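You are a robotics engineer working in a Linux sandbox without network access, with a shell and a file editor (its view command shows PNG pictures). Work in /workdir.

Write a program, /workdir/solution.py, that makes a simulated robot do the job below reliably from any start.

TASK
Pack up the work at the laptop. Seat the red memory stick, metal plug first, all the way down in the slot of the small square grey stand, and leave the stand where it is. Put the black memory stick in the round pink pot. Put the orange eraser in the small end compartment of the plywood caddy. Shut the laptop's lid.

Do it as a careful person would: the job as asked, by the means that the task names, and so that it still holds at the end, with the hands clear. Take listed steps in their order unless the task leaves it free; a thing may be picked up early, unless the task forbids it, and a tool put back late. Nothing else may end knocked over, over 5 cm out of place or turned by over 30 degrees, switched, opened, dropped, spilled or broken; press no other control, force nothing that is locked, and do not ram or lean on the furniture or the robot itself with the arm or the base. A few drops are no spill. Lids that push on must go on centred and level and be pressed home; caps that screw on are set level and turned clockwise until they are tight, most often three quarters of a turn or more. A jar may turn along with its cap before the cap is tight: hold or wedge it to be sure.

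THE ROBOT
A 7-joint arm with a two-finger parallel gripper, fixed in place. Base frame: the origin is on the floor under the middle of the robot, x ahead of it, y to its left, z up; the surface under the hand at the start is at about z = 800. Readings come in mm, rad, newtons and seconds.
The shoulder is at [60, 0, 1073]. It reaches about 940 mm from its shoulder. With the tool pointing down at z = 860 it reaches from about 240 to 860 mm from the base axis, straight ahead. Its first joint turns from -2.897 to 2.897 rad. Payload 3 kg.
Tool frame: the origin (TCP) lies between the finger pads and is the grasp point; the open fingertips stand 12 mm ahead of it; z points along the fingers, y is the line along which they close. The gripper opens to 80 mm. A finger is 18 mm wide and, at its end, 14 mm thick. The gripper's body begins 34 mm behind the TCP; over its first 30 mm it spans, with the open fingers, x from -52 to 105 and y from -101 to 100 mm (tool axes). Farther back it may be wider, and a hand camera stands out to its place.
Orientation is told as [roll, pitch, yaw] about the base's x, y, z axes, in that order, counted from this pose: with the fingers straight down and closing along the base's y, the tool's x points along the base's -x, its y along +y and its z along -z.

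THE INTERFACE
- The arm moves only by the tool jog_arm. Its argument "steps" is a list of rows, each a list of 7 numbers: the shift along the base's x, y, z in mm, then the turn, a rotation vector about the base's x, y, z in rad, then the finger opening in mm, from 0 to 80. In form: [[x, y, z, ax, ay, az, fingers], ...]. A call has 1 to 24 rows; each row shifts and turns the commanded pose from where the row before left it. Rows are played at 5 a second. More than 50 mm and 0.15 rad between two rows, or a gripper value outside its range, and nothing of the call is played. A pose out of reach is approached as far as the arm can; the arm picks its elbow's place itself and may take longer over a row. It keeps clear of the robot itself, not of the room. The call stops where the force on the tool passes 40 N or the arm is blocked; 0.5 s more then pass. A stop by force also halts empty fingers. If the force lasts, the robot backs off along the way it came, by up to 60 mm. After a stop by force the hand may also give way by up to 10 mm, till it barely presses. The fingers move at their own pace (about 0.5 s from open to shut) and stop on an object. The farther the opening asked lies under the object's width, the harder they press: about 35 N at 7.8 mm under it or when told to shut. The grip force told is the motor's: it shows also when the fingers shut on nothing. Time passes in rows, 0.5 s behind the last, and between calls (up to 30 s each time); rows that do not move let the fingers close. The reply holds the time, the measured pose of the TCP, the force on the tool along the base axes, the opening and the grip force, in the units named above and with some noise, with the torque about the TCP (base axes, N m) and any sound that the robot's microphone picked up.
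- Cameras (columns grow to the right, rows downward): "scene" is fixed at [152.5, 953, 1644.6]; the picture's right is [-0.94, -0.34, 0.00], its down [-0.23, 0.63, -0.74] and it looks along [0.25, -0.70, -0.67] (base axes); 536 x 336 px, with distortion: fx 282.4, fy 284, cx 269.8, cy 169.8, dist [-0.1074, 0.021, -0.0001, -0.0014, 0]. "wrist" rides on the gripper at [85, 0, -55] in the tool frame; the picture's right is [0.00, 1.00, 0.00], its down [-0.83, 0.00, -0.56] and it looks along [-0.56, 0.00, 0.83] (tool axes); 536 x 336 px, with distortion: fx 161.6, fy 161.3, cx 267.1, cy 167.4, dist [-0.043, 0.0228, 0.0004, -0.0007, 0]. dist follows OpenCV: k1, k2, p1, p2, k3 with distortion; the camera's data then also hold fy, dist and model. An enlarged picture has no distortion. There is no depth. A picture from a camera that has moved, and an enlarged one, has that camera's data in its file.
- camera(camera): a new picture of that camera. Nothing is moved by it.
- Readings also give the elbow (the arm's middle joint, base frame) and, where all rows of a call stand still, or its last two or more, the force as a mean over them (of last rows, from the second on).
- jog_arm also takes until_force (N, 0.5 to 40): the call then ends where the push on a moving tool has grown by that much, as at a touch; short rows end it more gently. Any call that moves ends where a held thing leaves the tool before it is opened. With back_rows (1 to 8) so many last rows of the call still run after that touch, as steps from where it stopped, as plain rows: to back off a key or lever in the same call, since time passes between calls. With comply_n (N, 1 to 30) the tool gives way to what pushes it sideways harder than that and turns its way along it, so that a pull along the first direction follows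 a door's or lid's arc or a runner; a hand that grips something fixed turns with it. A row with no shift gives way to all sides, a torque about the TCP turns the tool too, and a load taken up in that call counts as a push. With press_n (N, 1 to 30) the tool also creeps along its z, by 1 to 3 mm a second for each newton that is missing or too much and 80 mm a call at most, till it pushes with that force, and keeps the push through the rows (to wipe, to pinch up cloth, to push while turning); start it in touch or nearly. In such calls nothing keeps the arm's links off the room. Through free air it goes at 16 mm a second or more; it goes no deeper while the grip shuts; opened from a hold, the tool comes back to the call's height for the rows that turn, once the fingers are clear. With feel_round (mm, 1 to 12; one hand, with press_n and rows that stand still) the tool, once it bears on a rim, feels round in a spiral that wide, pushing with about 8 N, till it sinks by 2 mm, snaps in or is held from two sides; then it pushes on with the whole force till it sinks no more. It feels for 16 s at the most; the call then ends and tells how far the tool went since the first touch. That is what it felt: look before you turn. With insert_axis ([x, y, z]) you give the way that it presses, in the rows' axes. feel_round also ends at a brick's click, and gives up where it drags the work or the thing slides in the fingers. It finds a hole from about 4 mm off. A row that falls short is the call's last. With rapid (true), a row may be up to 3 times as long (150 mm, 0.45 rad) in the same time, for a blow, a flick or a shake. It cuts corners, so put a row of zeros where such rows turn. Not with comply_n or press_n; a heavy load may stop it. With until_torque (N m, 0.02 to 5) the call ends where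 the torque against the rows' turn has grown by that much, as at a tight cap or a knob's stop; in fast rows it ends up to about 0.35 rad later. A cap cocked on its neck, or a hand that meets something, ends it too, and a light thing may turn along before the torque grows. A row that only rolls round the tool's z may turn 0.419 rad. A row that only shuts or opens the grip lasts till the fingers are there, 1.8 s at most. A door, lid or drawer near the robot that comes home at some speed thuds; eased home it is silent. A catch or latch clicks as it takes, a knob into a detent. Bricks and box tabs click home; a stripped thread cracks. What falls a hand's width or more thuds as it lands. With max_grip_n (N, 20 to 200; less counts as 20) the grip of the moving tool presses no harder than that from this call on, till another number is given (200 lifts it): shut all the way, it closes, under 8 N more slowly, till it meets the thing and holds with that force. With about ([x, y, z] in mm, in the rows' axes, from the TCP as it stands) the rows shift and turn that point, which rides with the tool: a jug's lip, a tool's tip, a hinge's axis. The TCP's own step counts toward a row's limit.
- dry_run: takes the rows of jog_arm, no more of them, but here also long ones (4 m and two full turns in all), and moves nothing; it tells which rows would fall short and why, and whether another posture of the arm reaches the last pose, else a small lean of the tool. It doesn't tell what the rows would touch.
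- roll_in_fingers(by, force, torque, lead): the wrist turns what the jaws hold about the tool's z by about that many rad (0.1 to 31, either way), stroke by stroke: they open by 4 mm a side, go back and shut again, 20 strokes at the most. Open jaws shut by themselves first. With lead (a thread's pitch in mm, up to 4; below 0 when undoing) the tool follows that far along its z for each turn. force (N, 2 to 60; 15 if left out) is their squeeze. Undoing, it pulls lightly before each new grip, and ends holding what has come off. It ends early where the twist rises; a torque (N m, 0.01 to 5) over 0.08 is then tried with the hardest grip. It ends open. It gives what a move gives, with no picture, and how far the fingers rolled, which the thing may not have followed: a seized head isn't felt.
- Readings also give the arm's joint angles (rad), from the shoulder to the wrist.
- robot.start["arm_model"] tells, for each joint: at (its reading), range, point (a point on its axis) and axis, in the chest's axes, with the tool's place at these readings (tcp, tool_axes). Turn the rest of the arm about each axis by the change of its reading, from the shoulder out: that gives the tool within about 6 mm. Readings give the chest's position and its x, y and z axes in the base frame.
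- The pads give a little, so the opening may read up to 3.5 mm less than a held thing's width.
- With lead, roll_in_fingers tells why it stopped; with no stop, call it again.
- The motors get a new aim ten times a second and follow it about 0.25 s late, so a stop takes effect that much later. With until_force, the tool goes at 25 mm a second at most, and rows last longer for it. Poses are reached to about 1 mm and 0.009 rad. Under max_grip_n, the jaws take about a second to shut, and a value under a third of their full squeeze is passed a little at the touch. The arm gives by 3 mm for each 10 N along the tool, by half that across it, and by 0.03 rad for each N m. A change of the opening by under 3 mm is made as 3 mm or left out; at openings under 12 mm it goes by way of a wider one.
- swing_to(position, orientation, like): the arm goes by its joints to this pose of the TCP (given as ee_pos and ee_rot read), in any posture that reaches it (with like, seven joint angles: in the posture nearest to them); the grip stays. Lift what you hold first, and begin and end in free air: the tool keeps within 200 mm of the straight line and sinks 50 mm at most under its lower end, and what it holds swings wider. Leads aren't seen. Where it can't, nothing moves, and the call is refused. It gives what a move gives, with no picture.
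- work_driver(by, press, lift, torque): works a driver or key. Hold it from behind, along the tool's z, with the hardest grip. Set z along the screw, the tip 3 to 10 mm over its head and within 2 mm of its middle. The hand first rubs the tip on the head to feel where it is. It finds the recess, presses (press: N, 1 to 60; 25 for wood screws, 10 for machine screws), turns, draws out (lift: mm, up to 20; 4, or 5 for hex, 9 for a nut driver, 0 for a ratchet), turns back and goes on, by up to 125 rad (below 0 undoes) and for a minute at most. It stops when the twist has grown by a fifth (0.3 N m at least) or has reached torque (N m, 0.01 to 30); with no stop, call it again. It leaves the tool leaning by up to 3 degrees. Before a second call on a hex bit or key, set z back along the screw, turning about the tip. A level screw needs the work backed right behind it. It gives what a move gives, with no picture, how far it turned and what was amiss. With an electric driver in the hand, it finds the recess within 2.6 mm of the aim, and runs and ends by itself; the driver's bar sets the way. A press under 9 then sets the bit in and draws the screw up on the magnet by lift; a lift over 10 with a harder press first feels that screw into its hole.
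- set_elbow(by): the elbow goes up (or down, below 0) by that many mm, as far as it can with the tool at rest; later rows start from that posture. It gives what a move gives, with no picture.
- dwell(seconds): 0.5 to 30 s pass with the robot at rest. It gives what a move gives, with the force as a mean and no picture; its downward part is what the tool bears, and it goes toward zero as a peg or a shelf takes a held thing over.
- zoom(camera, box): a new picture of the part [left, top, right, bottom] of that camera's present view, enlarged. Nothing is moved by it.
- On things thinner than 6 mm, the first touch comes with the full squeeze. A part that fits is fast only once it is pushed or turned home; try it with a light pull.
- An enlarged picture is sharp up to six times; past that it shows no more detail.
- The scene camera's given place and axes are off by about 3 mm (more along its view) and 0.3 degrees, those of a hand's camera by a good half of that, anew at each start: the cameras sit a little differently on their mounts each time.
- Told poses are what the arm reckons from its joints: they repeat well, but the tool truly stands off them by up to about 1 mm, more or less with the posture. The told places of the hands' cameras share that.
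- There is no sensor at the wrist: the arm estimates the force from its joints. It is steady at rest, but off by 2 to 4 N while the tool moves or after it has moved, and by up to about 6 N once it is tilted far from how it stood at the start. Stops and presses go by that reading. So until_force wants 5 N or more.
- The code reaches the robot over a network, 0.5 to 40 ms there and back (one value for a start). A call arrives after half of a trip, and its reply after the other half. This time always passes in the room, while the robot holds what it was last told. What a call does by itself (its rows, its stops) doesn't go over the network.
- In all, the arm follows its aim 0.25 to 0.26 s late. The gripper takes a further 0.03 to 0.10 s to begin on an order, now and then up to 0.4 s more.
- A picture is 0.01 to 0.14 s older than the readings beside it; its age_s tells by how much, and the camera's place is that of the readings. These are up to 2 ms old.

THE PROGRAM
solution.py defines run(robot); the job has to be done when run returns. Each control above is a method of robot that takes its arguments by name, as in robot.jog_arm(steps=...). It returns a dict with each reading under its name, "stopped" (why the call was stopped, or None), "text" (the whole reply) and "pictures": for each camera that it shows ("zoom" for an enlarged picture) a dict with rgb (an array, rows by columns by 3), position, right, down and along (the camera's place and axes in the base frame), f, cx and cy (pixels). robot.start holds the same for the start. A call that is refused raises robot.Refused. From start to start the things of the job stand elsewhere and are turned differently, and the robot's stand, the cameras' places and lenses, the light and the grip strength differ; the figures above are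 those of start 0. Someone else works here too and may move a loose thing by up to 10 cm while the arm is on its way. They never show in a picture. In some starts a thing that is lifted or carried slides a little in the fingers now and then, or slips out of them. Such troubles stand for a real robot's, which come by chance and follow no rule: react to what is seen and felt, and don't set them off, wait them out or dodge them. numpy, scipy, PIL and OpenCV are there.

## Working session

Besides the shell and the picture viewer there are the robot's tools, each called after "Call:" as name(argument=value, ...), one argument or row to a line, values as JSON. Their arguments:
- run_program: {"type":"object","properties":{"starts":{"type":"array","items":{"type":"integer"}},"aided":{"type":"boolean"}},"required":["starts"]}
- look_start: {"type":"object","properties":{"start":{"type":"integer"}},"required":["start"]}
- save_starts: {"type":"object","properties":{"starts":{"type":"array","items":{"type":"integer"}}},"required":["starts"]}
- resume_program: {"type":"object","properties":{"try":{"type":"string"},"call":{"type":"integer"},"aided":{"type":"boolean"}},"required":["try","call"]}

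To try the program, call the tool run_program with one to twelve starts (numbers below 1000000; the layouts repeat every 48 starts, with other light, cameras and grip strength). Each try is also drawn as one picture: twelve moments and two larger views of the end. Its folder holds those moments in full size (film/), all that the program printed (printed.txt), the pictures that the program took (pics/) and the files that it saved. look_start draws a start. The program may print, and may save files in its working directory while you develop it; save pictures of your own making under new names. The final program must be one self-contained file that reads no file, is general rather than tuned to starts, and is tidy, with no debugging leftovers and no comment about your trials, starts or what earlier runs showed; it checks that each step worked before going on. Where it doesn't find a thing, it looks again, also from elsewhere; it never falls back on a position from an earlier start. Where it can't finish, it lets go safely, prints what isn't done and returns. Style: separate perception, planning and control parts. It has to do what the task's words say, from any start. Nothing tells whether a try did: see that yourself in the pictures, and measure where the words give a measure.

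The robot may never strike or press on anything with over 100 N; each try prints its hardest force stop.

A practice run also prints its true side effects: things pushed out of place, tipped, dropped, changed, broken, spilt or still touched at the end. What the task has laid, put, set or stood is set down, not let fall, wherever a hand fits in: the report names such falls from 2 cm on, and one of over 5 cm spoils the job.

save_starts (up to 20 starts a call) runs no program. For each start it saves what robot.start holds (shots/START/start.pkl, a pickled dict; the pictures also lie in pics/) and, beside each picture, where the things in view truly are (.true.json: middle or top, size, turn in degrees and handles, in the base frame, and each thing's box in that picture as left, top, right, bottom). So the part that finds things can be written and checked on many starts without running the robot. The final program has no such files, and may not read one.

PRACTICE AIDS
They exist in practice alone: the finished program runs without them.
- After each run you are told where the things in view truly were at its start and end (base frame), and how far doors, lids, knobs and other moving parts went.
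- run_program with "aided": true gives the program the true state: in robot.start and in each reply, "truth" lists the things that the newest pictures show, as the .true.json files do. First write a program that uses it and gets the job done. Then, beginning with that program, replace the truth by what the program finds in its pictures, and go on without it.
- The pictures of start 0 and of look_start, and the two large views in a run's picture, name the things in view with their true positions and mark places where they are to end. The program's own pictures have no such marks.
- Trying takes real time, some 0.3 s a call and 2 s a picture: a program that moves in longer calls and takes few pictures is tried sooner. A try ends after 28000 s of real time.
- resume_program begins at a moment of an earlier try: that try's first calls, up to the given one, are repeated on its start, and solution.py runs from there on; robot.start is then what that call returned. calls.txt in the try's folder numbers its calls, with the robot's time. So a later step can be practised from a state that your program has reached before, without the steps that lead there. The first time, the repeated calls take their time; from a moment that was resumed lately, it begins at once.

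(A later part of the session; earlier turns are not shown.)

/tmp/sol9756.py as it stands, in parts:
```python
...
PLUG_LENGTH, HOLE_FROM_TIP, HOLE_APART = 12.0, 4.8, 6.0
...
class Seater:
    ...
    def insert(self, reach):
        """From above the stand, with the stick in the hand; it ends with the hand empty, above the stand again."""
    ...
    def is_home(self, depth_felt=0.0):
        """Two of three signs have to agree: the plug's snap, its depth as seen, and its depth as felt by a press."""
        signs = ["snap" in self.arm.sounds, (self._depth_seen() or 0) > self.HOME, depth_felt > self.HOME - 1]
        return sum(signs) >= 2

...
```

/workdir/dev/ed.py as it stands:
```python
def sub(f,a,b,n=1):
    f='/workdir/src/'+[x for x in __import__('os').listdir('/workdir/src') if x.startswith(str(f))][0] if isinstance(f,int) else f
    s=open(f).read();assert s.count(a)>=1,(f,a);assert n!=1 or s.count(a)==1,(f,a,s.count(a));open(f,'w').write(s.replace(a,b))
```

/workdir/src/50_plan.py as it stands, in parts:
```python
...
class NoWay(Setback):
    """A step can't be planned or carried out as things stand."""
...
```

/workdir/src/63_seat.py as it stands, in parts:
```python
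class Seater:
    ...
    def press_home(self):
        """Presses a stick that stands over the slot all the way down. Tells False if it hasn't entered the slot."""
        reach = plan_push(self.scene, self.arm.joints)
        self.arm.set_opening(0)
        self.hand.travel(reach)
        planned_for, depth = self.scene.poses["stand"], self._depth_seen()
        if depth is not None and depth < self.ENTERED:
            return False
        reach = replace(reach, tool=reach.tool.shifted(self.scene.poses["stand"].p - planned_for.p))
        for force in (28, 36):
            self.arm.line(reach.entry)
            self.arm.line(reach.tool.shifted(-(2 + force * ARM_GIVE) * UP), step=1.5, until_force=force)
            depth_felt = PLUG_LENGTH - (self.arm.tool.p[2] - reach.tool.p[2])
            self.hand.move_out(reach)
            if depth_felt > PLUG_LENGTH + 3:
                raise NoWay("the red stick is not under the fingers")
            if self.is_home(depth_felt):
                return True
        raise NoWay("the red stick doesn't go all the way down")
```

```bash
cd /workdir && python3 - <<'EOF'
import sys; sys.path.insert(0,'dev')
from ed import *
sub(63,'''            if depth_felt > PLUG_LENGTH + 3:
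                raise NoWay("the red stick is not under the fingers")
            if self.is_home(depth_felt):
                return True
''','''            missed = depth_felt > PLUG_LENGTH + 3
            if self.is_home(0.0 if missed else depth_felt):
                return True
            if missed:
                raise NoWay("the red stick is not under the fingers")
''')
EOF
sed -n 330,667p src/50_plan.py
```

```text
    """Candidate grasps of one thing: its pose, the tool's poses, a cost for each, the width gripped, and the
    length of the straight way in and out."""
    thing: Pose
    tools: Pose
    costs: np.ndarray
    width: float
    lift: float = 45.0

    def load(self, shape, index):
        return Load(shape, self.tools[index].inverse() @ self.thing, self.width)


def lying_grasps(shape, pose, tilts, pointing=(1, -1), forward=0.0, costs=0.0):
    """Grasps across a lying thing. The tool leans so that its fingers point towards the thing's end
    `pointing` (+1 or -1), which sticks out; they hold it at the other end, or `forward` of that, with the
    camera on either side."""
    flat = abs(pose.R[2, 2]) > 0.7
    half_height, width = (shape.half[2], 2 * shape.half[1]) if flat else (shape.half[1], 2 * shape.half[2])
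    k, end, camera_ahead = grid(np.arange(len(tilts)), pointing, [False, True])
    tilt, cost = rad(tilts)[k], np.broadcast_to(costs, len(tilts))[k]
    along = pose.yaw + np.where(end > 0, 0, np.pi)
    R = turn_z(along) @ turn_y(-tilt) @ turn_z(np.pi * camera_ahead) @ TOOL_DOWN
    rear = np.where(end > 0, shape.holdable[0], -shape.holdable[1])
    inset = np.interp(tilt, rad([0, 12, 25, 50]), [-8.0, -4.0, 4.0, 7.0]) + 0.5 * (half_height - 4) + forward
    floor_gap = 1.5 + 0.3 * (half_height - 4)
    lowest_corner = pose.p + (rear + inset)[:, None] * level(along) + (floor_gap - half_height) * UP
    corner = np.c_[np.where(camera_ahead, -1, 1) * FINGER_HALF_WIDTH, 0 * tilt, FINGER_TIP + 0 * tilt]
    tools = Pose(lowest_corner - (R @ corner[..., None])[..., 0], R)
    return Grasps(pose, tools, cost, width)


def end_to_end_grasps(shape, pose, tilts):
    """Grasps of a lying thing by its two ends, for where the hand has no room across it."""
    tilt, flip = grid(rad(np.union1d(tilts, np.negative(tilts))), [0, np.pi])
    R = turn_z(pose.yaw + np.pi / 2 + flip) @ turn_y(tilt) @ TOOL_DOWN
    half_height = shape.half[2] if abs(pose.R[2, 2]) > 0.7 else shape.half[1]
    tips = pose.place(shape.middle) + (1.5 - half_height + FINGER_HALF_WIDTH * np.abs(np.sin(tilt)))[:, None] * UP
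    tools = Pose(tips - FINGER_TIP * R[..., 2], R)
    return Grasps(pose, tools, 3 + 3 * np.abs(tilt), shape.ends[1] - shape.ends[0])


def open_for(width):
    return min(width + 18, WIDE_OPEN)


def plan_pick(scene, shape, grasps, index, near, cost=0.0):
    space = Space(scene, open_for(grasps.width), without=[shape.name])
    tools = grasps.tools[[index]]
    return space.choose(tools, grasps.lift * unit(UP - 0.6 * tools.R[..., 2]), cost, near, wanted=11, least=3)


@dataclass
class Transfer:
    pick: Reach
    load: Load
    place: Reach

    @property
    def cost(self):
        return self.pick.cost + self.place.cost


def plan_transfer(scene, shape, families, near, plan_place, good_enough=0.0):
    """Of all grasps in these families, the one for which picking and placing together cost least."""
    picks, best, reason = [], None, NoWay("it has no grasp")
    for grasps in families:
        for index, cost in enumerate(grasps.costs):
            try:
                picks.append((plan_pick(scene, shape, grasps, index, near, cost), grasps.load(shape, index)))
            except NoWay as error:
                reason = error
    for pick, load in sorted(picks, key=lambda option: option[0].cost):
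        if best and best.cost <= pick.cost + good_enough:
            break
        try:
            transfer = Transfer(pick, load, plan_place(scene, load, pick.joints))
        except NoWay as error:
            reason = error
            continue
        if best is None or transfer.cost < best.cost:
            best = transfer
    if best is None:
        raise reason
    return best


# ----- setting down on the bench -----

def free_spots(scene, near_to, without, count=14, room=45.0):
    """Points of bare bench in easy reach, well away from everything, with a cost for each."""
    x, y = grid(np.arange(-300, 700, 25.0), np.arange(-700, 701, 25.0))
    spots = np.c_[x, y, np.full(len(x), TABLE + 5)]
    gap = scene.plan.read(scene.plan.to_covered, spots)
    for box in scene.obstacles(without):
        gap = np.minimum(gap, box.distance(spots))
    from_base = norm(spots[:, :2] - SHOULDER[:2])
    costs = norm(spots[:, :2] - near_to[:2]) / 200 + 4 * shortfall(gap, 2 * room) + ((from_base - 430) / 130) ** 2
    chosen = []
    for k in np.argsort(costs):
        if gap[k] >= room and all(norm(spots[k] - spots[j]) > 45 for j in chosen):
            chosen.append(k)
            if len(chosen) == count:
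                break
    if not chosen:
        raise NoWay("there is no free spot on the bench")
    return spots[chosen] - 5 * UP, costs[chosen]


def poses_on_spots(spots, spot_costs, attitude, height):
    """A thing in this attitude, turned every way on each spot; the poses and their costs."""
    k, yaw = grid(np.arange(len(spots)), np.arange(0, 2 * np.pi, np.pi / 8))
    return Pose(spots[k] + height * UP, turn_z(yaw) @ attitude), spot_costs[k]


def plan_stand_up(scene, load, near):
    """Where and how to stand the stick on its plug."""
    name = [load.shape.name]
    things, costs = poses_on_spots(*free_spots(scene, arm_frames(near)[0].p, name), PLUG_DOWN, load.shape.ends[1])
    space = Space(scene, open_for(load.width), load, without=name)
    return space.choose(things @ load.in_tool.inverse(), 45 * UP, costs, near, wanted=13, least=4, pull=0.25)


def plan_lay_down(scene, load, near):
    """Where and how to lay the thing down so that it is easy to take again with a leaning hand."""
    shape, name = load.shape, [load.shape.name]
    flat = abs(load.in_tool.R[2, 2]) > abs(load.in_tool.R[2, 1])
    attitude = np.eye(3) if flat else turn_x(np.pi / 2)
    if (attitude @ load.in_tool.R.T)[2, 2] > 0:
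        attitude = attitude @ turn_x(np.pi)
    if abs(load.in_tool.R[2, 0]) > 0.75:
        raise NoWay("it can't be laid down from this grasp")
    spots = free_spots(scene, arm_frames(near)[0].p, name)
    things, costs = poses_on_spots(*spots, attitude, shape.half[2 if flat else 1])
    tilt, camera_side = (42, 1) if shape is ERASER else (29, 0)
    leaning = lying_grasps(shape, Pose.flat(0, 0, 0, 0), [tilt], [1]).tools[camera_side]
    space = Space(scene, open_for(load.width), without=name)
    again = Pose(things.p, turn_z(things.yaw)) @ leaning
    costs = costs + space.best_postures(again, near, 0.0)[1] + 10 * shortfall(space.hand_clearance(again), 11)
    space = Space(scene, open_for(load.width), load, without=name)
    return space.choose(things @ load.in_tool.inverse(), 45 * UP, costs, near, wanted=11, least=3, pull=0.25)


def plan_relocation(scene, shape, near):
    """Moves a thing that can't be taken well where it lies to a free spot. If need be the jaws come at it askew,
    and turn it as they shut; in the tightest places the hand also leans further and comes in from closer by."""
    lying, to_middle = scene.poses[shape.name], (shape.holdable[1] - shape.holdable[0]) / 2 - 1
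    for (tilts, lift), skews in product([([12, 25, 40], 45), ([12, 25, 33, 40, 48], 21)], [[0], [-12, 12], [-24, 24]]):
        families = []
        for skew in turn_z(rad(skews)):
            pose = Pose(lying.place(shape.middle) - skew @ lying.R @ shape.middle, skew @ lying.R)
            families += [lying_grasps(shape, pose, [0], [1], to_middle), end_to_end_grasps(shape, pose, [0, *tilts]),
                         lying_grasps(shape, pose, tilts, costs=2.0)]
        with suppress(NoWay):
            families = [replace(grasps, lift=lift) for grasps in families]
            return plan_transfer(scene, shape, families, near, plan_lay_down, good_enough=8)
    raise NoWay(f"the hand can't get at the {shape.name}")


# ----- the stand -----

def upright_grasps(pose):
    """Grasps of a stick that stands on its plug: from above, across its width, leaning either way."""
    tilt, flip = grid(rad([0, 10, -10, 20, 30, 40]), [0, np.pi])
    R = turn_z(heading(pose.R[:, 1]) + np.pi / 2 + flip) @ turn_y(-tilt) @ TOOL_DOWN
    tools = Pose(pose.p + (10 + 2 * np.abs(np.sin(tilt)))[:, None] * UP - 3.5 * R[..., 2], R)
    return Grasps(pose, tools, 3 * np.abs(tilt), 2 * RED_STICK.half[1])


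PLUG_LEAN = rad([5, 12])      # along the slot and across it
SLOT_CORNERS = np.stack(grid([1, -1], [1, -1], [0]), -1)


def corner_first(corner, past, height, lean=1.0):
    """The pose of the plug's tip in the stand's frame when the stick leans so that this corner of it is the lowest.
    That corner is at this height, and so far past the same corner of the slot."""
    along, across = lean * PLUG_LEAN * corner[:2]
    R = turn_x(-across) @ turn_y(along)
    return Pose(corner * (np.r_[SLOT_HALF, 0] + past) + height * UP - R @ (corner * np.r_[RED_STICK.tip, 0]), R)


def plan_seat(scene, load, near):
    """The tool's pose with the stick home in the slot, and the way down to it. The index tells the corner of the
    slot towards which the hand has room to lean."""
    stand, (turned, k) = scene.poses["stand"], grid([0, np.pi], range(len(SLOT_CORNERS)))
    in_stand = seated_stick(Pose.flat(0, 0, 0, 0), turned) @ load.in_tool.inverse()
    leans = [stand @ corner_first(corner, 0, PLUG_LENGTH) for corner in SLOT_CORNERS[k]]
    leaning = Pose(np.array([lean.p for lean in leans]), np.array([lean.R for lean in leans])) @ in_stand
    space = Space(scene, open_for(load.width), without=[load.shape.name, "stand"])
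    gap = space.hand_clearance(leaning) - 2
    costs = np.where(gap > 3, 10 * shortfall(gap, 20) + 0.5 * space.best_postures(leaning, near, 0)[1], np.inf)
    reach = space.choose(stand @ in_stand, 50 * UP, costs, near, wanted=20, least=3)
    return replace(reach, index=k[reach.index])


def plan_push(scene, near):
    """The shut fingertips on top of the seated stick, with the camera facing its broad side."""
    stand = scene.poses["stand"]
    flip, tilt = grid([0, np.pi], rad([5, -5, 15, -15, 30]))
    R = turn_z(stand.yaw + np.pi / 2 + flip) @ turn_y(-tilt) @ TOOL_DOWN
    top = seated_stick(stand).place([RED_STICK.ends[0], 0, 0])
    space = Space(scene, 0, without=[RED_STICK.name, "stand"])
    return space.choose(Pose(top - FINGER_TIP * R[..., 2], R), 32 * UP, 10 * np.abs(tilt), near, wanted=20, pull=0.3)


# ----- the pot and the caddy -----

POT_RELEASE, CADDY_RELEASE = 8.0, 7.0      # how much the jaws open to let go


def fall_cost(fall):
    return fall / 6 + np.maximum(fall - 15, 0) / 2.5 + np.maximum(fall - 40, 0)


def plan_into_pot(scene, load, near):
    """The stick hangs steeply in the pot, as low as the fingers, which can't follow it in, allow."""
    pot, shape, opening = scene.poses["pot"], load.shape, load.width + POT_RELEASE
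    yaw, pitch = grid(np.arange(0, 2 * np.pi, np.pi / 12), rad(np.arange(-80, 81, 5)))
    R = turn_z(yaw) @ turn_y(pitch) @ TOOL_DOWN
    ends = load.in_tool.place([[x, 0, 0] for x in shape.ends])
    tip, tail = ends[np.argsort(-norm(ends))]
    along = R @ unit(tip - tail)
    lowest_finger = (finger_corners(opening) @ R[:, 2].T).min(0)
    lowest_stick = (load.spheres()[:, :3] @ R[:, 2].T).min(0)
    height = np.maximum(POT_HEIGHT + 3 - lowest_finger, POT_FLOOR + 1 - lowest_stick)
    in_pot = (R @ tip - 18 * along) * [1, 1, 0]
    tools = Pose(pot.p - in_pot + height[:, None] * UP, R)
    fall = height + (R @ load.in_tool.place(shape.middle))[:, 2] - POT_HEIGHT / 2
    from_pot = Space(Scene({"pot": pot}), opening).from_boxes(tools.place(HAND_SPHERES[:, :3]), HAND_SPHERES[:, 3])
    costs = fall_cost(fall) + 10 * shortfall(from_pot, 8) + 4 * (1 + along[:, 2])
    costs[(along[:, 2] > -np.sin(rad(58))) | (from_pot < 3)] = np.inf
    space = Space(scene, opening, without=[shape.name, "pot"])
    return space.choose(tools, 58 * UP, costs, near, wanted=12, least=3, pull=0.15)


def plan_into_caddy(scene, load, near):
    """Searches the tool's poses for one that holds the eraser low in the end compartment, clear of the walls."""
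    caddy = scene.poses["caddy"]
    space = Space(scene, load.width + CADDY_RELEASE, load, without=[load.shape.name], horizon=12.0)
    (x0, y0), (x1, y1) = COMPARTMENT
    outward = level(heading(caddy.place([x1, 0, 0]) - SHOULDER))
    middle, corners = load.in_tool.place(load.shape.middle), load.spheres()[:, :3]

    def candidates(values):
        x, y, lift, yaw, lean_x, lean_y, out_x, out_y = values.T
        lean = Rotation.from_rotvec(np.c_[lean_x, lean_y, 0 * x]).as_matrix()
        R = lean @ turn_z(yaw) @ TOOL_DOWN
        above_lowest = (R @ middle)[:, 2] - (corners @ R[:, 2].T).min(0)
        centre = caddy.place(np.c_[x, y, CADDY_FLOOR + lift + above_lowest])
        tools = Pose(centre - R @ middle, R)
        rise = np.maximum(CADDY_HEIGHT + 14 - CADDY_FLOOR - lift, 20)
        ways_out = rise[:, None] * np.c_[out_x, out_y, np.ones(len(x))]
        fall = np.maximum(lift, lift + above_lowest - load.shape.half[2] - 8)
        return tools, ways_out, fall_cost(fall)

    def score(values):
        tools, ways_out, costs = candidates(values)
        gap = np.min([space.hand_clearance(tools.shifted(s * ways_out)) for s in (0, 0.15, 0.35, 0.6, 0.85, 1)], 0)
        stretch = np.max([stretched(tools.shifted(s * ways_out)) for s in (0, 1)], 0)
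        return costs + 10 * shortfall(gap, 9) + 2 * np.maximum(4 - gap, 0) + np.maximum(stretch - 700, 0) ** 2 / 50

    low = np.array([x0 + 10, y0 + 10, 1.5, -np.inf, -1.2, -1.2, -0.9, -0.9])
    high = np.array([x1 - 10, y1 - 10, 45, np.inf, 1.2, 1.2, 0.9, 0.9])
    lean = rad(22) * np.cross(outward, UP)[:2]
    elites = []
    for yaw in caddy.yaw + np.arange(4) * np.pi / 2:
        mean = np.r_[(x0 + x1) / 2, 0, 14, yaw, lean, 0, 0]
        spread = np.diag(np.square([10, 22, 12, 0.35, 0.3, 0.3, 0.15, 0.15]))
        for generation in range(14):
            values = np.clip(RANDOM.multivariate_normal(mean, spread, 130), low, high)
            scores = score(values)
            elite = values[np.argsort(scores)[:20]]
            spread = 0.4 * spread + 0.6 * (elite - mean).T @ (elite - mean) / len(elite)
            mean = elite.mean(0)
            if generation == 5 and scores.min() > 45:
                break
        elites.append(elite)
    return space.choose(*candidates(np.vstack(elites)), near, wanted=9, least=2.5, pull=0.1)


def stretched(tools):
    """The least distance from the shoulder to the wrist with the tool in these poses."""
    z = tools.R[..., 2]
    span = tools.p - TOOL_LENGTH * z - SHOULDER
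    along = dot(span, z)
    return np.hypot(along, norm(span - along[..., None] * z) - WRIST_OFFSET)


# ----- the lid -----

LID_RUN_UP, LID_LAST_TILT = rad(4), rad(5)


def lid_arc(laptop, side, flip, hook, angles):
    """Poses in which the shut fingers draw the lid down. While it is steep they lie slanted over its edge, which
    also holds the laptop down on the bench; later their tips press on its back, with an edge, which meets it
    more softly than their flat ends."""
    tilt = np.interp(angles, rad([15, 55]), [LID_LAST_TILT, hook])
    overlap = np.interp(angles, rad([0, 55, 100]), [30, 19, 13])
    edge = lid_frame(laptop, angles).place([[LAPTOP_DEPTH, side, -LID_BACK]])[:, 0]
    corner = edge - overlap[:, None] * lid_frame(laptop, np.minimum(angles, np.pi / 2 - tilt)).R[..., 0]
    R = laptop.R @ turn_y(-tilt) @ TOOL_DOWN
    return Pose(corner - R @ [FINGER_HALF_WIDTH, 0, FINGER_TIP], R @ turn_z(flip))


def plan_shut_lid(scene, near):
    """The Reach behind the lid's edge, and the poses from there to the shut lid."""
    angles = np.r_[np.arange(scene.lid_angle + LID_RUN_UP, rad(5), -rad(2)), rad([4, 3, 2.5, 2, 0])]
    side, flip, hook = grid([0, 35, -35, 70, -70], [0, np.pi], rad([38, 28]))
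    arcs = [lid_arc(scene.poses["laptop"], *way, angles) for way in zip(side, flip, hook)]
    costs, beside = np.abs(side) / 50 + 15 * (hook.max() - hook), Space(scene, 0, without=["laptop"])
    for k, arc in enumerate(arcs):
        gap, posture_costs = beside.hand_clearance(arc[::-4]).min(), beside.best_postures(arc[::-12], near, 0)[1]
        costs[k] += 10 * shortfall(gap, 25) + (posture_costs.mean() if gap > 5 else np.inf)
    starts = Pose(np.array([arc.p[0] for arc in arcs]), np.array([arc.R[0] for arc in arcs]))
    reach = Space(scene, 0).choose(starts, 50 * UP, costs, near, wanted=6, least=3)
    return reach, arcs[reach.index]


# ----- whole transfers -----

def plan_red_upright(scene, near):
    grasps = lying_grasps(RED_STICK, scene.poses[RED_STICK.name], [24, 29, 44, 47], [1])
    return plan_transfer(scene, RED_STICK, [grasps], near, plan_stand_up, good_enough=5)


def plan_red_into_stand(scene, near):
    return plan_transfer(scene, RED_STICK, [upright_grasps(scene.poses[RED_STICK.name])], near, plan_seat)


def plan_black_into_pot(scene, near):
    pose = scene.poses[BLACK_STICK.name]
    grasps = upright_grasps(pose) if is_upright(pose) else lying_grasps(BLACK_STICK, pose, [0, 12, 24, 29, 44], [1])
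    return plan_transfer(scene, BLACK_STICK, [grasps], near, plan_into_pot, good_enough=5)


def plan_eraser_into_caddy(scene, near):
    grasps = lying_grasps(ERASER, scene.poses[ERASER.name], [42, 25], costs=[0, 1.5])
    return plan_transfer(scene, ERASER, [grasps], near, plan_into_caddy, good_enough=13)
```

```bash
cd /workdir && sed -n 60,145p src/10_head.py; cat src/20_robot.py src/30_things.py
```

```text
def turn_z(angle):
    return turn([0, 0, 1], angle)


def rotvec(matrix):
    return Rotation.from_matrix(matrix).as_rotvec()


def heading(v):
    return np.arctan2(v[..., 1], v[..., 0])


def level(angle):
    """The level unit vector with this heading."""
    return np.stack([np.cos(angle), np.sin(angle), np.zeros_like(angle)], -1)


def grid(*axes):
    """Every combination of the given values, one flat array for each axis."""
    return [g.ravel() for g in np.meshgrid(*axes, indexing="ij")]


@dataclass
class Pose:
    """A place and its axes (columns of R); both may carry leading batch dimensions."""
    p: np.ndarray
    R: np.ndarray

    @staticmethod
    def flat(x, y, z, yaw):
        return Pose(np.array([x, y, z], float), turn_z(yaw))

    @property
    def yaw(self):
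        return heading(self.R[..., 0])

    def __matmul__(self, other):
        return Pose(self.p + (self.R @ other.p[..., None])[..., 0], self.R @ other.R)

    def __getitem__(self, index):
        return Pose(self.p[index], self.R[index])

    def inverse(self):
        back = np.swapaxes(self.R, -1, -2)
        return Pose(-(back @ self.p[..., None])[..., 0], back)

    def place(self, points):
        """Points of this frame in the parent frame."""
        points = np.asarray(points, float)
        if self.p.ndim == 1:
            return points @ self.R.T + self.p
        return points @ np.swapaxes(self.R, -1, -2) + self.p[..., None, :]

    def local(self, points):
        return (np.asarray(points, float) - self.p) @ self.R

    def shifted(self, by):
        return Pose(self.p + by, self.R)

    def towards(self, other, shares):
        """Poses on the straight way to another."""
        shares = np.asarray(shares, float)
        turns = turn(rotvec(other.R @ self.R.T), shares)
        return Pose(self.p + shares[:, None] * (other.p - self.p), turns @ self.R)

    def gap(self, other):
        """Distance and angle to another pose."""
        return norm(other.p - self.p), norm(rotvec(other.R @ self.R.T))


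@dataclass
class Box:
    pose: Pose
    half: np.ndarray

    @staticmethod
    def spanning(frame, low, high):
        low, high = np.array(low, float), np.array(high, float)
        return Box(Pose(frame.place((low + high) / 2), frame.R), (high - low) / 2)

    def distance(self, points):
        excess = np.abs(self.pose.local(points)) - self.half
        return norm(np.maximum(excess, 0)) + np.minimum(excess.max(-1), 0)

    def corners(self):
        return self.pose.place(np.stack(grid(*[[-1, 1]] * 3), -1) * self.half)


# ======================================================================================
# Models: the robot's kinematics and outline
# ======================================================================================

SHOULDER = np.array([60.0, 0.0, 1073.0])
UPPER_ARM, FOREARM, ELBOW_KINK, WRIST_OFFSET, TOOL_LENGTH = 316.0, 384.0, 82.5, 88.0, 207.0
JOINT_LOW = np.array([-2.862, -1.728, -2.862, 0.105, -2.862, -0.576, -3.648])
JOINT_HIGH = np.array([2.862, 1.728, 2.862, 3.037, 2.862, 3.124, 2.077])
FINGER_TIP, FINGER_HALF_WIDTH, WIDE_OPEN = 12.0, 9.0, 80.0
ARM_GIVE = 0.33      # mm by which the tool stays behind its aim for each newton
PAD_CORNER = (9.3, 10.0)      # y, from the pad's face, and z of the pad's outer corner at the fingertip
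CAMERA_IN_TOOL = Pose(np.array([85.0, 0.0, -55.0]),
                      np.array([[0.0, -0.827, -0.562], [1.0, 0.0, 0.0], [0.0, -0.562, 0.827]]))


def arm_frames(joints):
    """The tool's pose and the arm's axes and joint centres, for joint angles (..., 7)."""
    joints = np.moveaxis(np.asarray(joints, float), -1, 0)[..., None]
    c, s = np.cos(joints), np.sin(joints)
    shoulder_axis = np.concatenate([-s[0], c[0], 0 * s[0]], -1)
    upper = np.concatenate([c[0] * s[1], s[0] * s[1], c[1]], -1)
    elbow_axis = c[2] * shoulder_axis + s[2] * np.cross(upper, shoulder_axis)
    kink = np.cross(elbow_axis, upper)
    fore = c[3] * upper + s[3] * kink
    elbow = SHOULDER + UPPER_ARM * upper + ELBOW_KINK * kink
    wrist = elbow + FOREARM * fore - ELBOW_KINK * np.cross(elbow_axis, fore)
    wrist_axis = c[4] * elbow_axis + s[4] * np.cross(fore, elbow_axis)
    z = c[5] * fore + s[5] * np.cross(wrist_axis, fore)
    offset = np.cross(z, wrist_axis)
    x = -c[6] * offset - s[6] * np.cross(z, offset)
    tool = Pose(wrist + WRIST_OFFSET * offset + TOOL_LENGTH * z, np.stack([x, np.cross(z, x), z], -1))
    return tool, dict(elbow=elbow, elbow_axis=elbow_axis, fore=fore, wrist=wrist,
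                      wrist_axis=wrist_axis, offset=offset, z=z)


def postures(tool, last_joint):
    """Joint angles (N, M, 7) for N tool poses, four for each value of the last joint; NaN if none."""
    def angle_about(axis, start, end):
        return np.arctan2(dot(np.cross(start, end), axis), dot(start, end))

    x, y, z = (tool.R[:, None, :, k] for k in range(3))
    q7 = np.broadcast_to(last_joint, (len(tool.p), np.shape(last_joint)[-1]))
    offset = -np.cos(q7)[..., None] * x + np.sin(q7)[..., None] * y
    span = tool.p[:, None] - TOOL_LENGTH * z - WRIST_OFFSET * offset - SHOULDER
    a = 2 * (UPPER_ARM * FOREARM - ELBOW_KINK ** 2)
    b = 2 * ELBOW_KINK * (UPPER_ARM + FOREARM)
    rest = dot(span, span) - UPPER_ARM ** 2 - FOREARM ** 2 - 2 * ELBOW_KINK ** 2
    found = []
    with np.errstate(invalid="ignore", divide="ignore"):
        q4 = np.arctan2(b, a) + np.arccos(rest / np.hypot(a, b))
        c4, s4 = np.cos(q4)[..., None], np.sin(q4)[..., None]
        along = UPPER_ARM * c4 + ELBOW_KINK * s4 + FOREARM
        across = -UPPER_ARM * s4 + ELBOW_KINK * (c4 - 1)
        spread = np.arccos(along[..., 0] / np.hypot(dot(offset, span), dot(z, span)))
        for side in (1, -1):
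            q6 = wrap(np.arctan2(dot(offset, span), dot(z, span)) + side * spread - 1.3) + 1.3
            fore = np.cos(q6)[..., None] * z + np.sin(q6)[..., None] * offset
            normal = (span - along * fore) / across
            elbow_axis = np.cross(fore, normal)
            upper = c4 * fore - s4 * normal
            q5 = angle_about(fore, elbow_axis, np.cross(offset, z))
            for lean in (1, -1):
                q1 = heading(lean * upper)
                q2 = lean * np.arccos(np.clip(upper[..., 2], -1, 1))
                q3 = angle_about(upper, level(q1 + np.pi / 2), elbow_axis)
                found.append(np.stack([q1, q2, q3, q4, q5, q6, q7], -1))
    found = np.concatenate(found, 1)
    found[~((found > JOINT_LOW) & (found < JOINT_HIGH)).all(-1)] = np.nan
    return found


# Upright capsules (place, bottom, top, radius): the column, the shoulder, the mast and its head.
OWN_POSTS = (((60, 0), 740, 1073, 75), ((60, 0), 1073, 1073, 105), ((-165, 158), 740, 1500, 66),
             ((-135, 155), 1500, 1600, 125))


def _row(start, end, count, radius):
    return np.c_[np.linspace(start, end, count), np.full(count, radius)]


PALM_EDGE = (9.0, -32.5)      # x and z of the point beyond which the gripper's body blocks the camera's view
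HAND_SPHERES = np.vstack([
    _row((0, -82, -53), (0, 82, -53), 11, 20), _row((0, -75, -80), (0, 75, -80), 7, 27),
    _row((14, -94, -39), (14, 94, -39), 24, 5.5), _row((-14, -94, -39), (-14, 94, -39), 24, 5.5),
    _row((0, 50, -112), (0, 92, -104), 3, 13),                                    # cable
    _row((0, 0, -122), (0, 0, -250), 5, 46), _row((-14, -66, -128), (14, -66, -128), 2, 25),
    _row((32, 0, -94), (78, 0, -76), 6, 7),                                       # camera's stalk
    _row((91, -5, -65), (91, 5, -65), 2, 17),                                     # camera
    _row((-46, -11, -51), (-46, 11, -51), 4, 8), _row((-41, -6, -66), (-41, 6, -66), 2, 16)])


def finger_spheres(opening):
    """Spheres (x, y, z, radius) along both fingers, in the tool's frame."""
    one = np.array([(x, opening / 2 + y, z, r) for x in (-4, 4) for y, z, r in
                    ((5, 7, 5), (9, 7, 5), (7, -2, 7), (14, -12, 6), (18, -25, 8))])
    return np.vstack([one, one * [1, -1, 1, 1]])


def arm_spheres(joints):
    """Centres (..., K, 3) and radii (K) that cover the arm from its elbow to its wrist."""
    _, f = arm_frames(joints)
    wrist, fore, side = f["wrist"], f["fore"], f["wrist_axis"]
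    cap, across = wrist + 94 * side, np.cross(fore, side)
    parts = [(wrist - 11 * side, 54), (wrist + 44 * f["offset"], 50), (wrist + 48 * side, 52),
             (cap + 20 * fore, 37), (cap + 20 * across, 37), (cap - 20 * across, 37),
             (wrist + 88 * f["offset"] - 38 * f["z"], 48),
             (wrist - 55 * fore + 90 * side, 42), (wrist - 105 * fore + 92 * side, 42),
             (wrist - 155 * fore + 76 * side, 48), (wrist - 205 * fore + 24 * side, 60),
             (wrist - 260 * fore, 58), (wrist - 320 * fore, 60),
             (f["elbow"] + 50 * f["elbow_axis"], 62), (f["elbow"] - 50 * f["elbow_axis"], 62)]
    return np.stack([c for c, _ in parts], -2), np.array([r for _, r in parts], float)


def self_clearance(centres, radii):
    """Least distance of spheres from the robot's own column, shoulder and mast."""
    least = np.inf
    for (x, y), low, high, radius in OWN_POSTS:
        along = centres[..., 2] - np.clip(centres[..., 2], low, high)
        away = np.sqrt((centres[..., 0] - x) ** 2 + (centres[..., 1] - y) ** 2 + along ** 2)
        least = np.minimum(least, away - radius)
    return (least - radii).min(-1)


def shoulder_clearance(joints, centres, radii):
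    """Least distance of spheres from the shoulder's housing, which turns with the first joint."""
    axis, offset = level(joints[..., :1] + np.pi / 2), centres - SHOULDER
    along = np.clip(dot(offset, axis), -90, 90)
    return (norm(offset - along[..., None] * axis) - 64 - radii).min(-1)


# ======================================================================================
# Models: the things
# ======================================================================================

@dataclass(frozen=True)
class Shape:
    """A small thing to be carried. Its frame lies in the middle of its coloured part, x lengthwise."""
    name: str
    colour: str
    half: tuple          # half sizes of the coloured part
    rounding: float      # radius of that part's edges
    tip: tuple           # half width and half height of the end that sticks out of it
    ends: tuple          # x of the two ends of the whole thing
    holdable: tuple      # range of x over which the jaws may take it

    @property
    def middle(self):
        return np.array([sum(self.ends) / 2, 0.0, 0.0])

    def outline(self):
        """Points along the long edges, as spheres."""
        x, y, z = grid(np.linspace(*self.ends, 7), [-1, 1], [-1, 1])
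        half = np.where((np.abs(x) > self.half[0] + 1)[:, None], self.tip, self.half[1:])
        return np.c_[x, y * half[:, 0], z * half[:, 1], np.zeros_like(x)]

    def box(self, pose):
        _, y, z = self.half
        return Box.spanning(pose, (self.ends[0], -y, -z), (self.ends[1], y, z))


# A stick's x points to its plug, the eraser's to its bare end.
RED_STICK = Shape("red stick", "red", (15.5, 8.0, 4.0), 1.8, (6.0, 2.25), (-22.5, 27.5), (-15.5, 15.5))
BLACK_STICK = replace(RED_STICK, name="black stick", colour="black")
ERASER = Shape("eraser", "orange", (19.0, 11.0, 6.0), 0.5, (10.7, 5.7), (-20.5, 41.5), (-20.5, 41.5))
SHAPES = {shape.name: shape for shape in (RED_STICK, BLACK_STICK, ERASER)}
PLUG_LENGTH, HOLE_FROM_TIP, HOLE_APART = 12.0, 4.8, 6.0
FLAT, ON_EDGE, PLUG_DOWN = np.eye(3), turn_x(np.pi / 2), turn_y(np.pi / 2)

# The stand's frame lies in the mouth of its slot, x along the slot.
STAND_HALF, STAND_HEIGHT, SLOT_HALF = (25.0, 20.0), 16.0, (6.35, 2.55)
# The pot's and the caddy's frames lie on the table; the caddy's x points to its small end compartment.
POT_HEIGHT, POT_RADIUS, POT_MOUTH, POT_FLOOR = 45.0, 27.0, 20.0, 3.0
POT_PROFILE = ((20.0, 0.0), (26.0, 22.0), (23.0, 45.0))      # radius and height
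CADDY_HALF, CADDY_HEIGHT, CADDY_WALL, CADDY_FLOOR = (150.0, 68.5), 66.0, 3.0, 4.0
COMPARTMENT = ((82.5, -65.5), (147.0, 65.5))
# The laptop's frame lies in the middle of its hinge, x towards its back.
LAPTOP_HALF_WIDTH, LAPTOP_DEPTH, HINGE_HEIGHT, LID_BACK = 155.0, 218.0, 12.0, 4.0
LAPTOP_SIDES = (-LAPTOP_HALF_WIDTH, LAPTOP_HALF_WIDTH)
SCREEN = (211.0, 150.0, 2.0)      # length, half width and height of the glass in the lid's frame
# The bench's frame lies on its back edge, x into the wall.
BENCH_DEPTH = 720.0
# What hangs on the wall is given room by the height at which it is seen (from, to, room up to, depth):
# hooks, then brackets, then shelves.
WALL_BANDS = ((110, 290, 290, 66), (290, 345, 345, 100), (345, 395, 395, 180), (395, 450, 900, 255))


def is_upright(pose):
    return abs(pose.R[2, 0]) > 0.9


def lid_frame(laptop, angle):
    """x runs from the hinge to the lid's free edge, z out of the screen."""
    return laptop @ Pose(np.zeros(np.shape(angle) + (3,)), turn_y(np.pi + angle))


def seated_stick(stand, turned=0.0):
    turned = np.asarray(turned, float)
    place = np.broadcast_to([0, 0, RED_STICK.ends[1] - PLUG_LENGTH], turned.shape + (3,))
    return stand @ Pose(place, turn_z(turned + np.pi / 2) @ PLUG_DOWN)


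def stand_box(stand):
    return Box.spanning(stand, (-STAND_HALF[0], -STAND_HALF[1], -STAND_HEIGHT), (*STAND_HALF, 0))


def laptop_base_box(laptop):
    return Box.spanning(laptop, (-LAPTOP_DEPTH, -LAPTOP_HALF_WIDTH, -HINGE_HEIGHT), (4, LAPTOP_HALF_WIDTH, -2))


def caddy_boxes(caddy):
    """The walls of the end compartment, the rest as a block, and the pliers and the coil that stand in it."""
    (x0, _), (x1, y1) = COMPARTMENT
    length, width = CADDY_HALF
    spans = [((-length, -width, 0), (x0, width, CADDY_HEIGHT)),
             ((x1, -width, 0), (length, width, CADDY_HEIGHT)),
             ((x0, y1, 0), (x1, width, CADDY_HEIGHT)), ((x0, -width, 0), (x1, -y1, CADDY_HEIGHT)),
             ((7, -width, 0), (61, -47, 120))]
    spans += [((60, -half, 0), (79, half, top)) for half, top in ((20, 128), (35, 124), (48, 116), (62, 104))]
    return [Box.spanning(caddy, *span) for span in spans]


def pot_boxes(pot):
    """The pot's wall as eight staves."""
    return [Box.spanning(pot @ Pose.flat(0, 0, 0, a), (POT_MOUTH, -11, 0), (POT_RADIUS, 11, POT_HEIGHT))
            for a in np.arange(8) * np.pi / 4]


@dataclass
class FloorPlan:
    """Maps of the bench top that tell for each cell how far it lies from something."""
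    origin: np.ndarray
    cell: float
    to_covered: np.ndarray      # from anything but bare wood
    layers: list                # (from clutter of a kind, the height of that kind's top), the lowest kind first

    def read(self, layer, points):
        index = np.rint((points[..., :2] - self.origin) / self.cell).astype(int)
        index = np.clip(index, 0, np.array(layer.shape) - 1)
        return layer[index[..., 0], index[..., 1]]


@dataclass
class Scene:
    """Where things are thought to be, by name; a thing in the hand or not yet found has no entry."""
    poses: dict = field(default_factory=dict)
    leads: dict = field(default_factory=dict)      # for each loose thing the points at which to look for it first
    lid_angle: float = rad(100)
    plan: FloorPlan = None
    wall_fittings: list = field(default_factory=list)
    barred: list = field(default_factory=list)      # postures to which the arm would not or could not swing

    def put(self, name, pose):
        self.poses[name], self.leads[name] = pose, [pose.p]

    def obstacles(self, without=()):
        known = {name: pose for name, pose in self.poses.items() if name not in without}
        boxes = [shape.box(known[name]) for name, shape in SHAPES.items() if name in known]
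        if "stand" in known:
            boxes.append(stand_box(known["stand"]))
        if "pot" in known:
            boxes += pot_boxes(known["pot"])
        if "caddy" in known:
            boxes += caddy_boxes(known["caddy"])
        if "laptop" in known:
            boxes.append(laptop_base_box(known["laptop"]))
            if "lid" not in without:
                boxes.append(Box.spanning(lid_frame(known["laptop"], self.lid_angle),
                                          (0, -LAPTOP_HALF_WIDTH, -LID_BACK), (LAPTOP_DEPTH, LAPTOP_HALF_WIDTH, 3)))
        if "bench" in known:
            boxes.append(Box.spanning(known["bench"], (0, -3000, -500), (500, 3000, 1500)))
        return boxes + self.wall_fittings

    def support_heights(self, point):
        """Heights of the surfaces on which a thing near this point may rest."""
        tops = [TABLE]
        for name, outline in (("stand", stand_box), ("laptop", laptop_base_box)):
            if name in self.poses:
                box = outline(self.poses[name])
                if box.distance(np.r_[point[:2], box.pose.p[2]]) < 8:
                    tops.append(box.pose.p[2] + box.half[2])
        return tops
```

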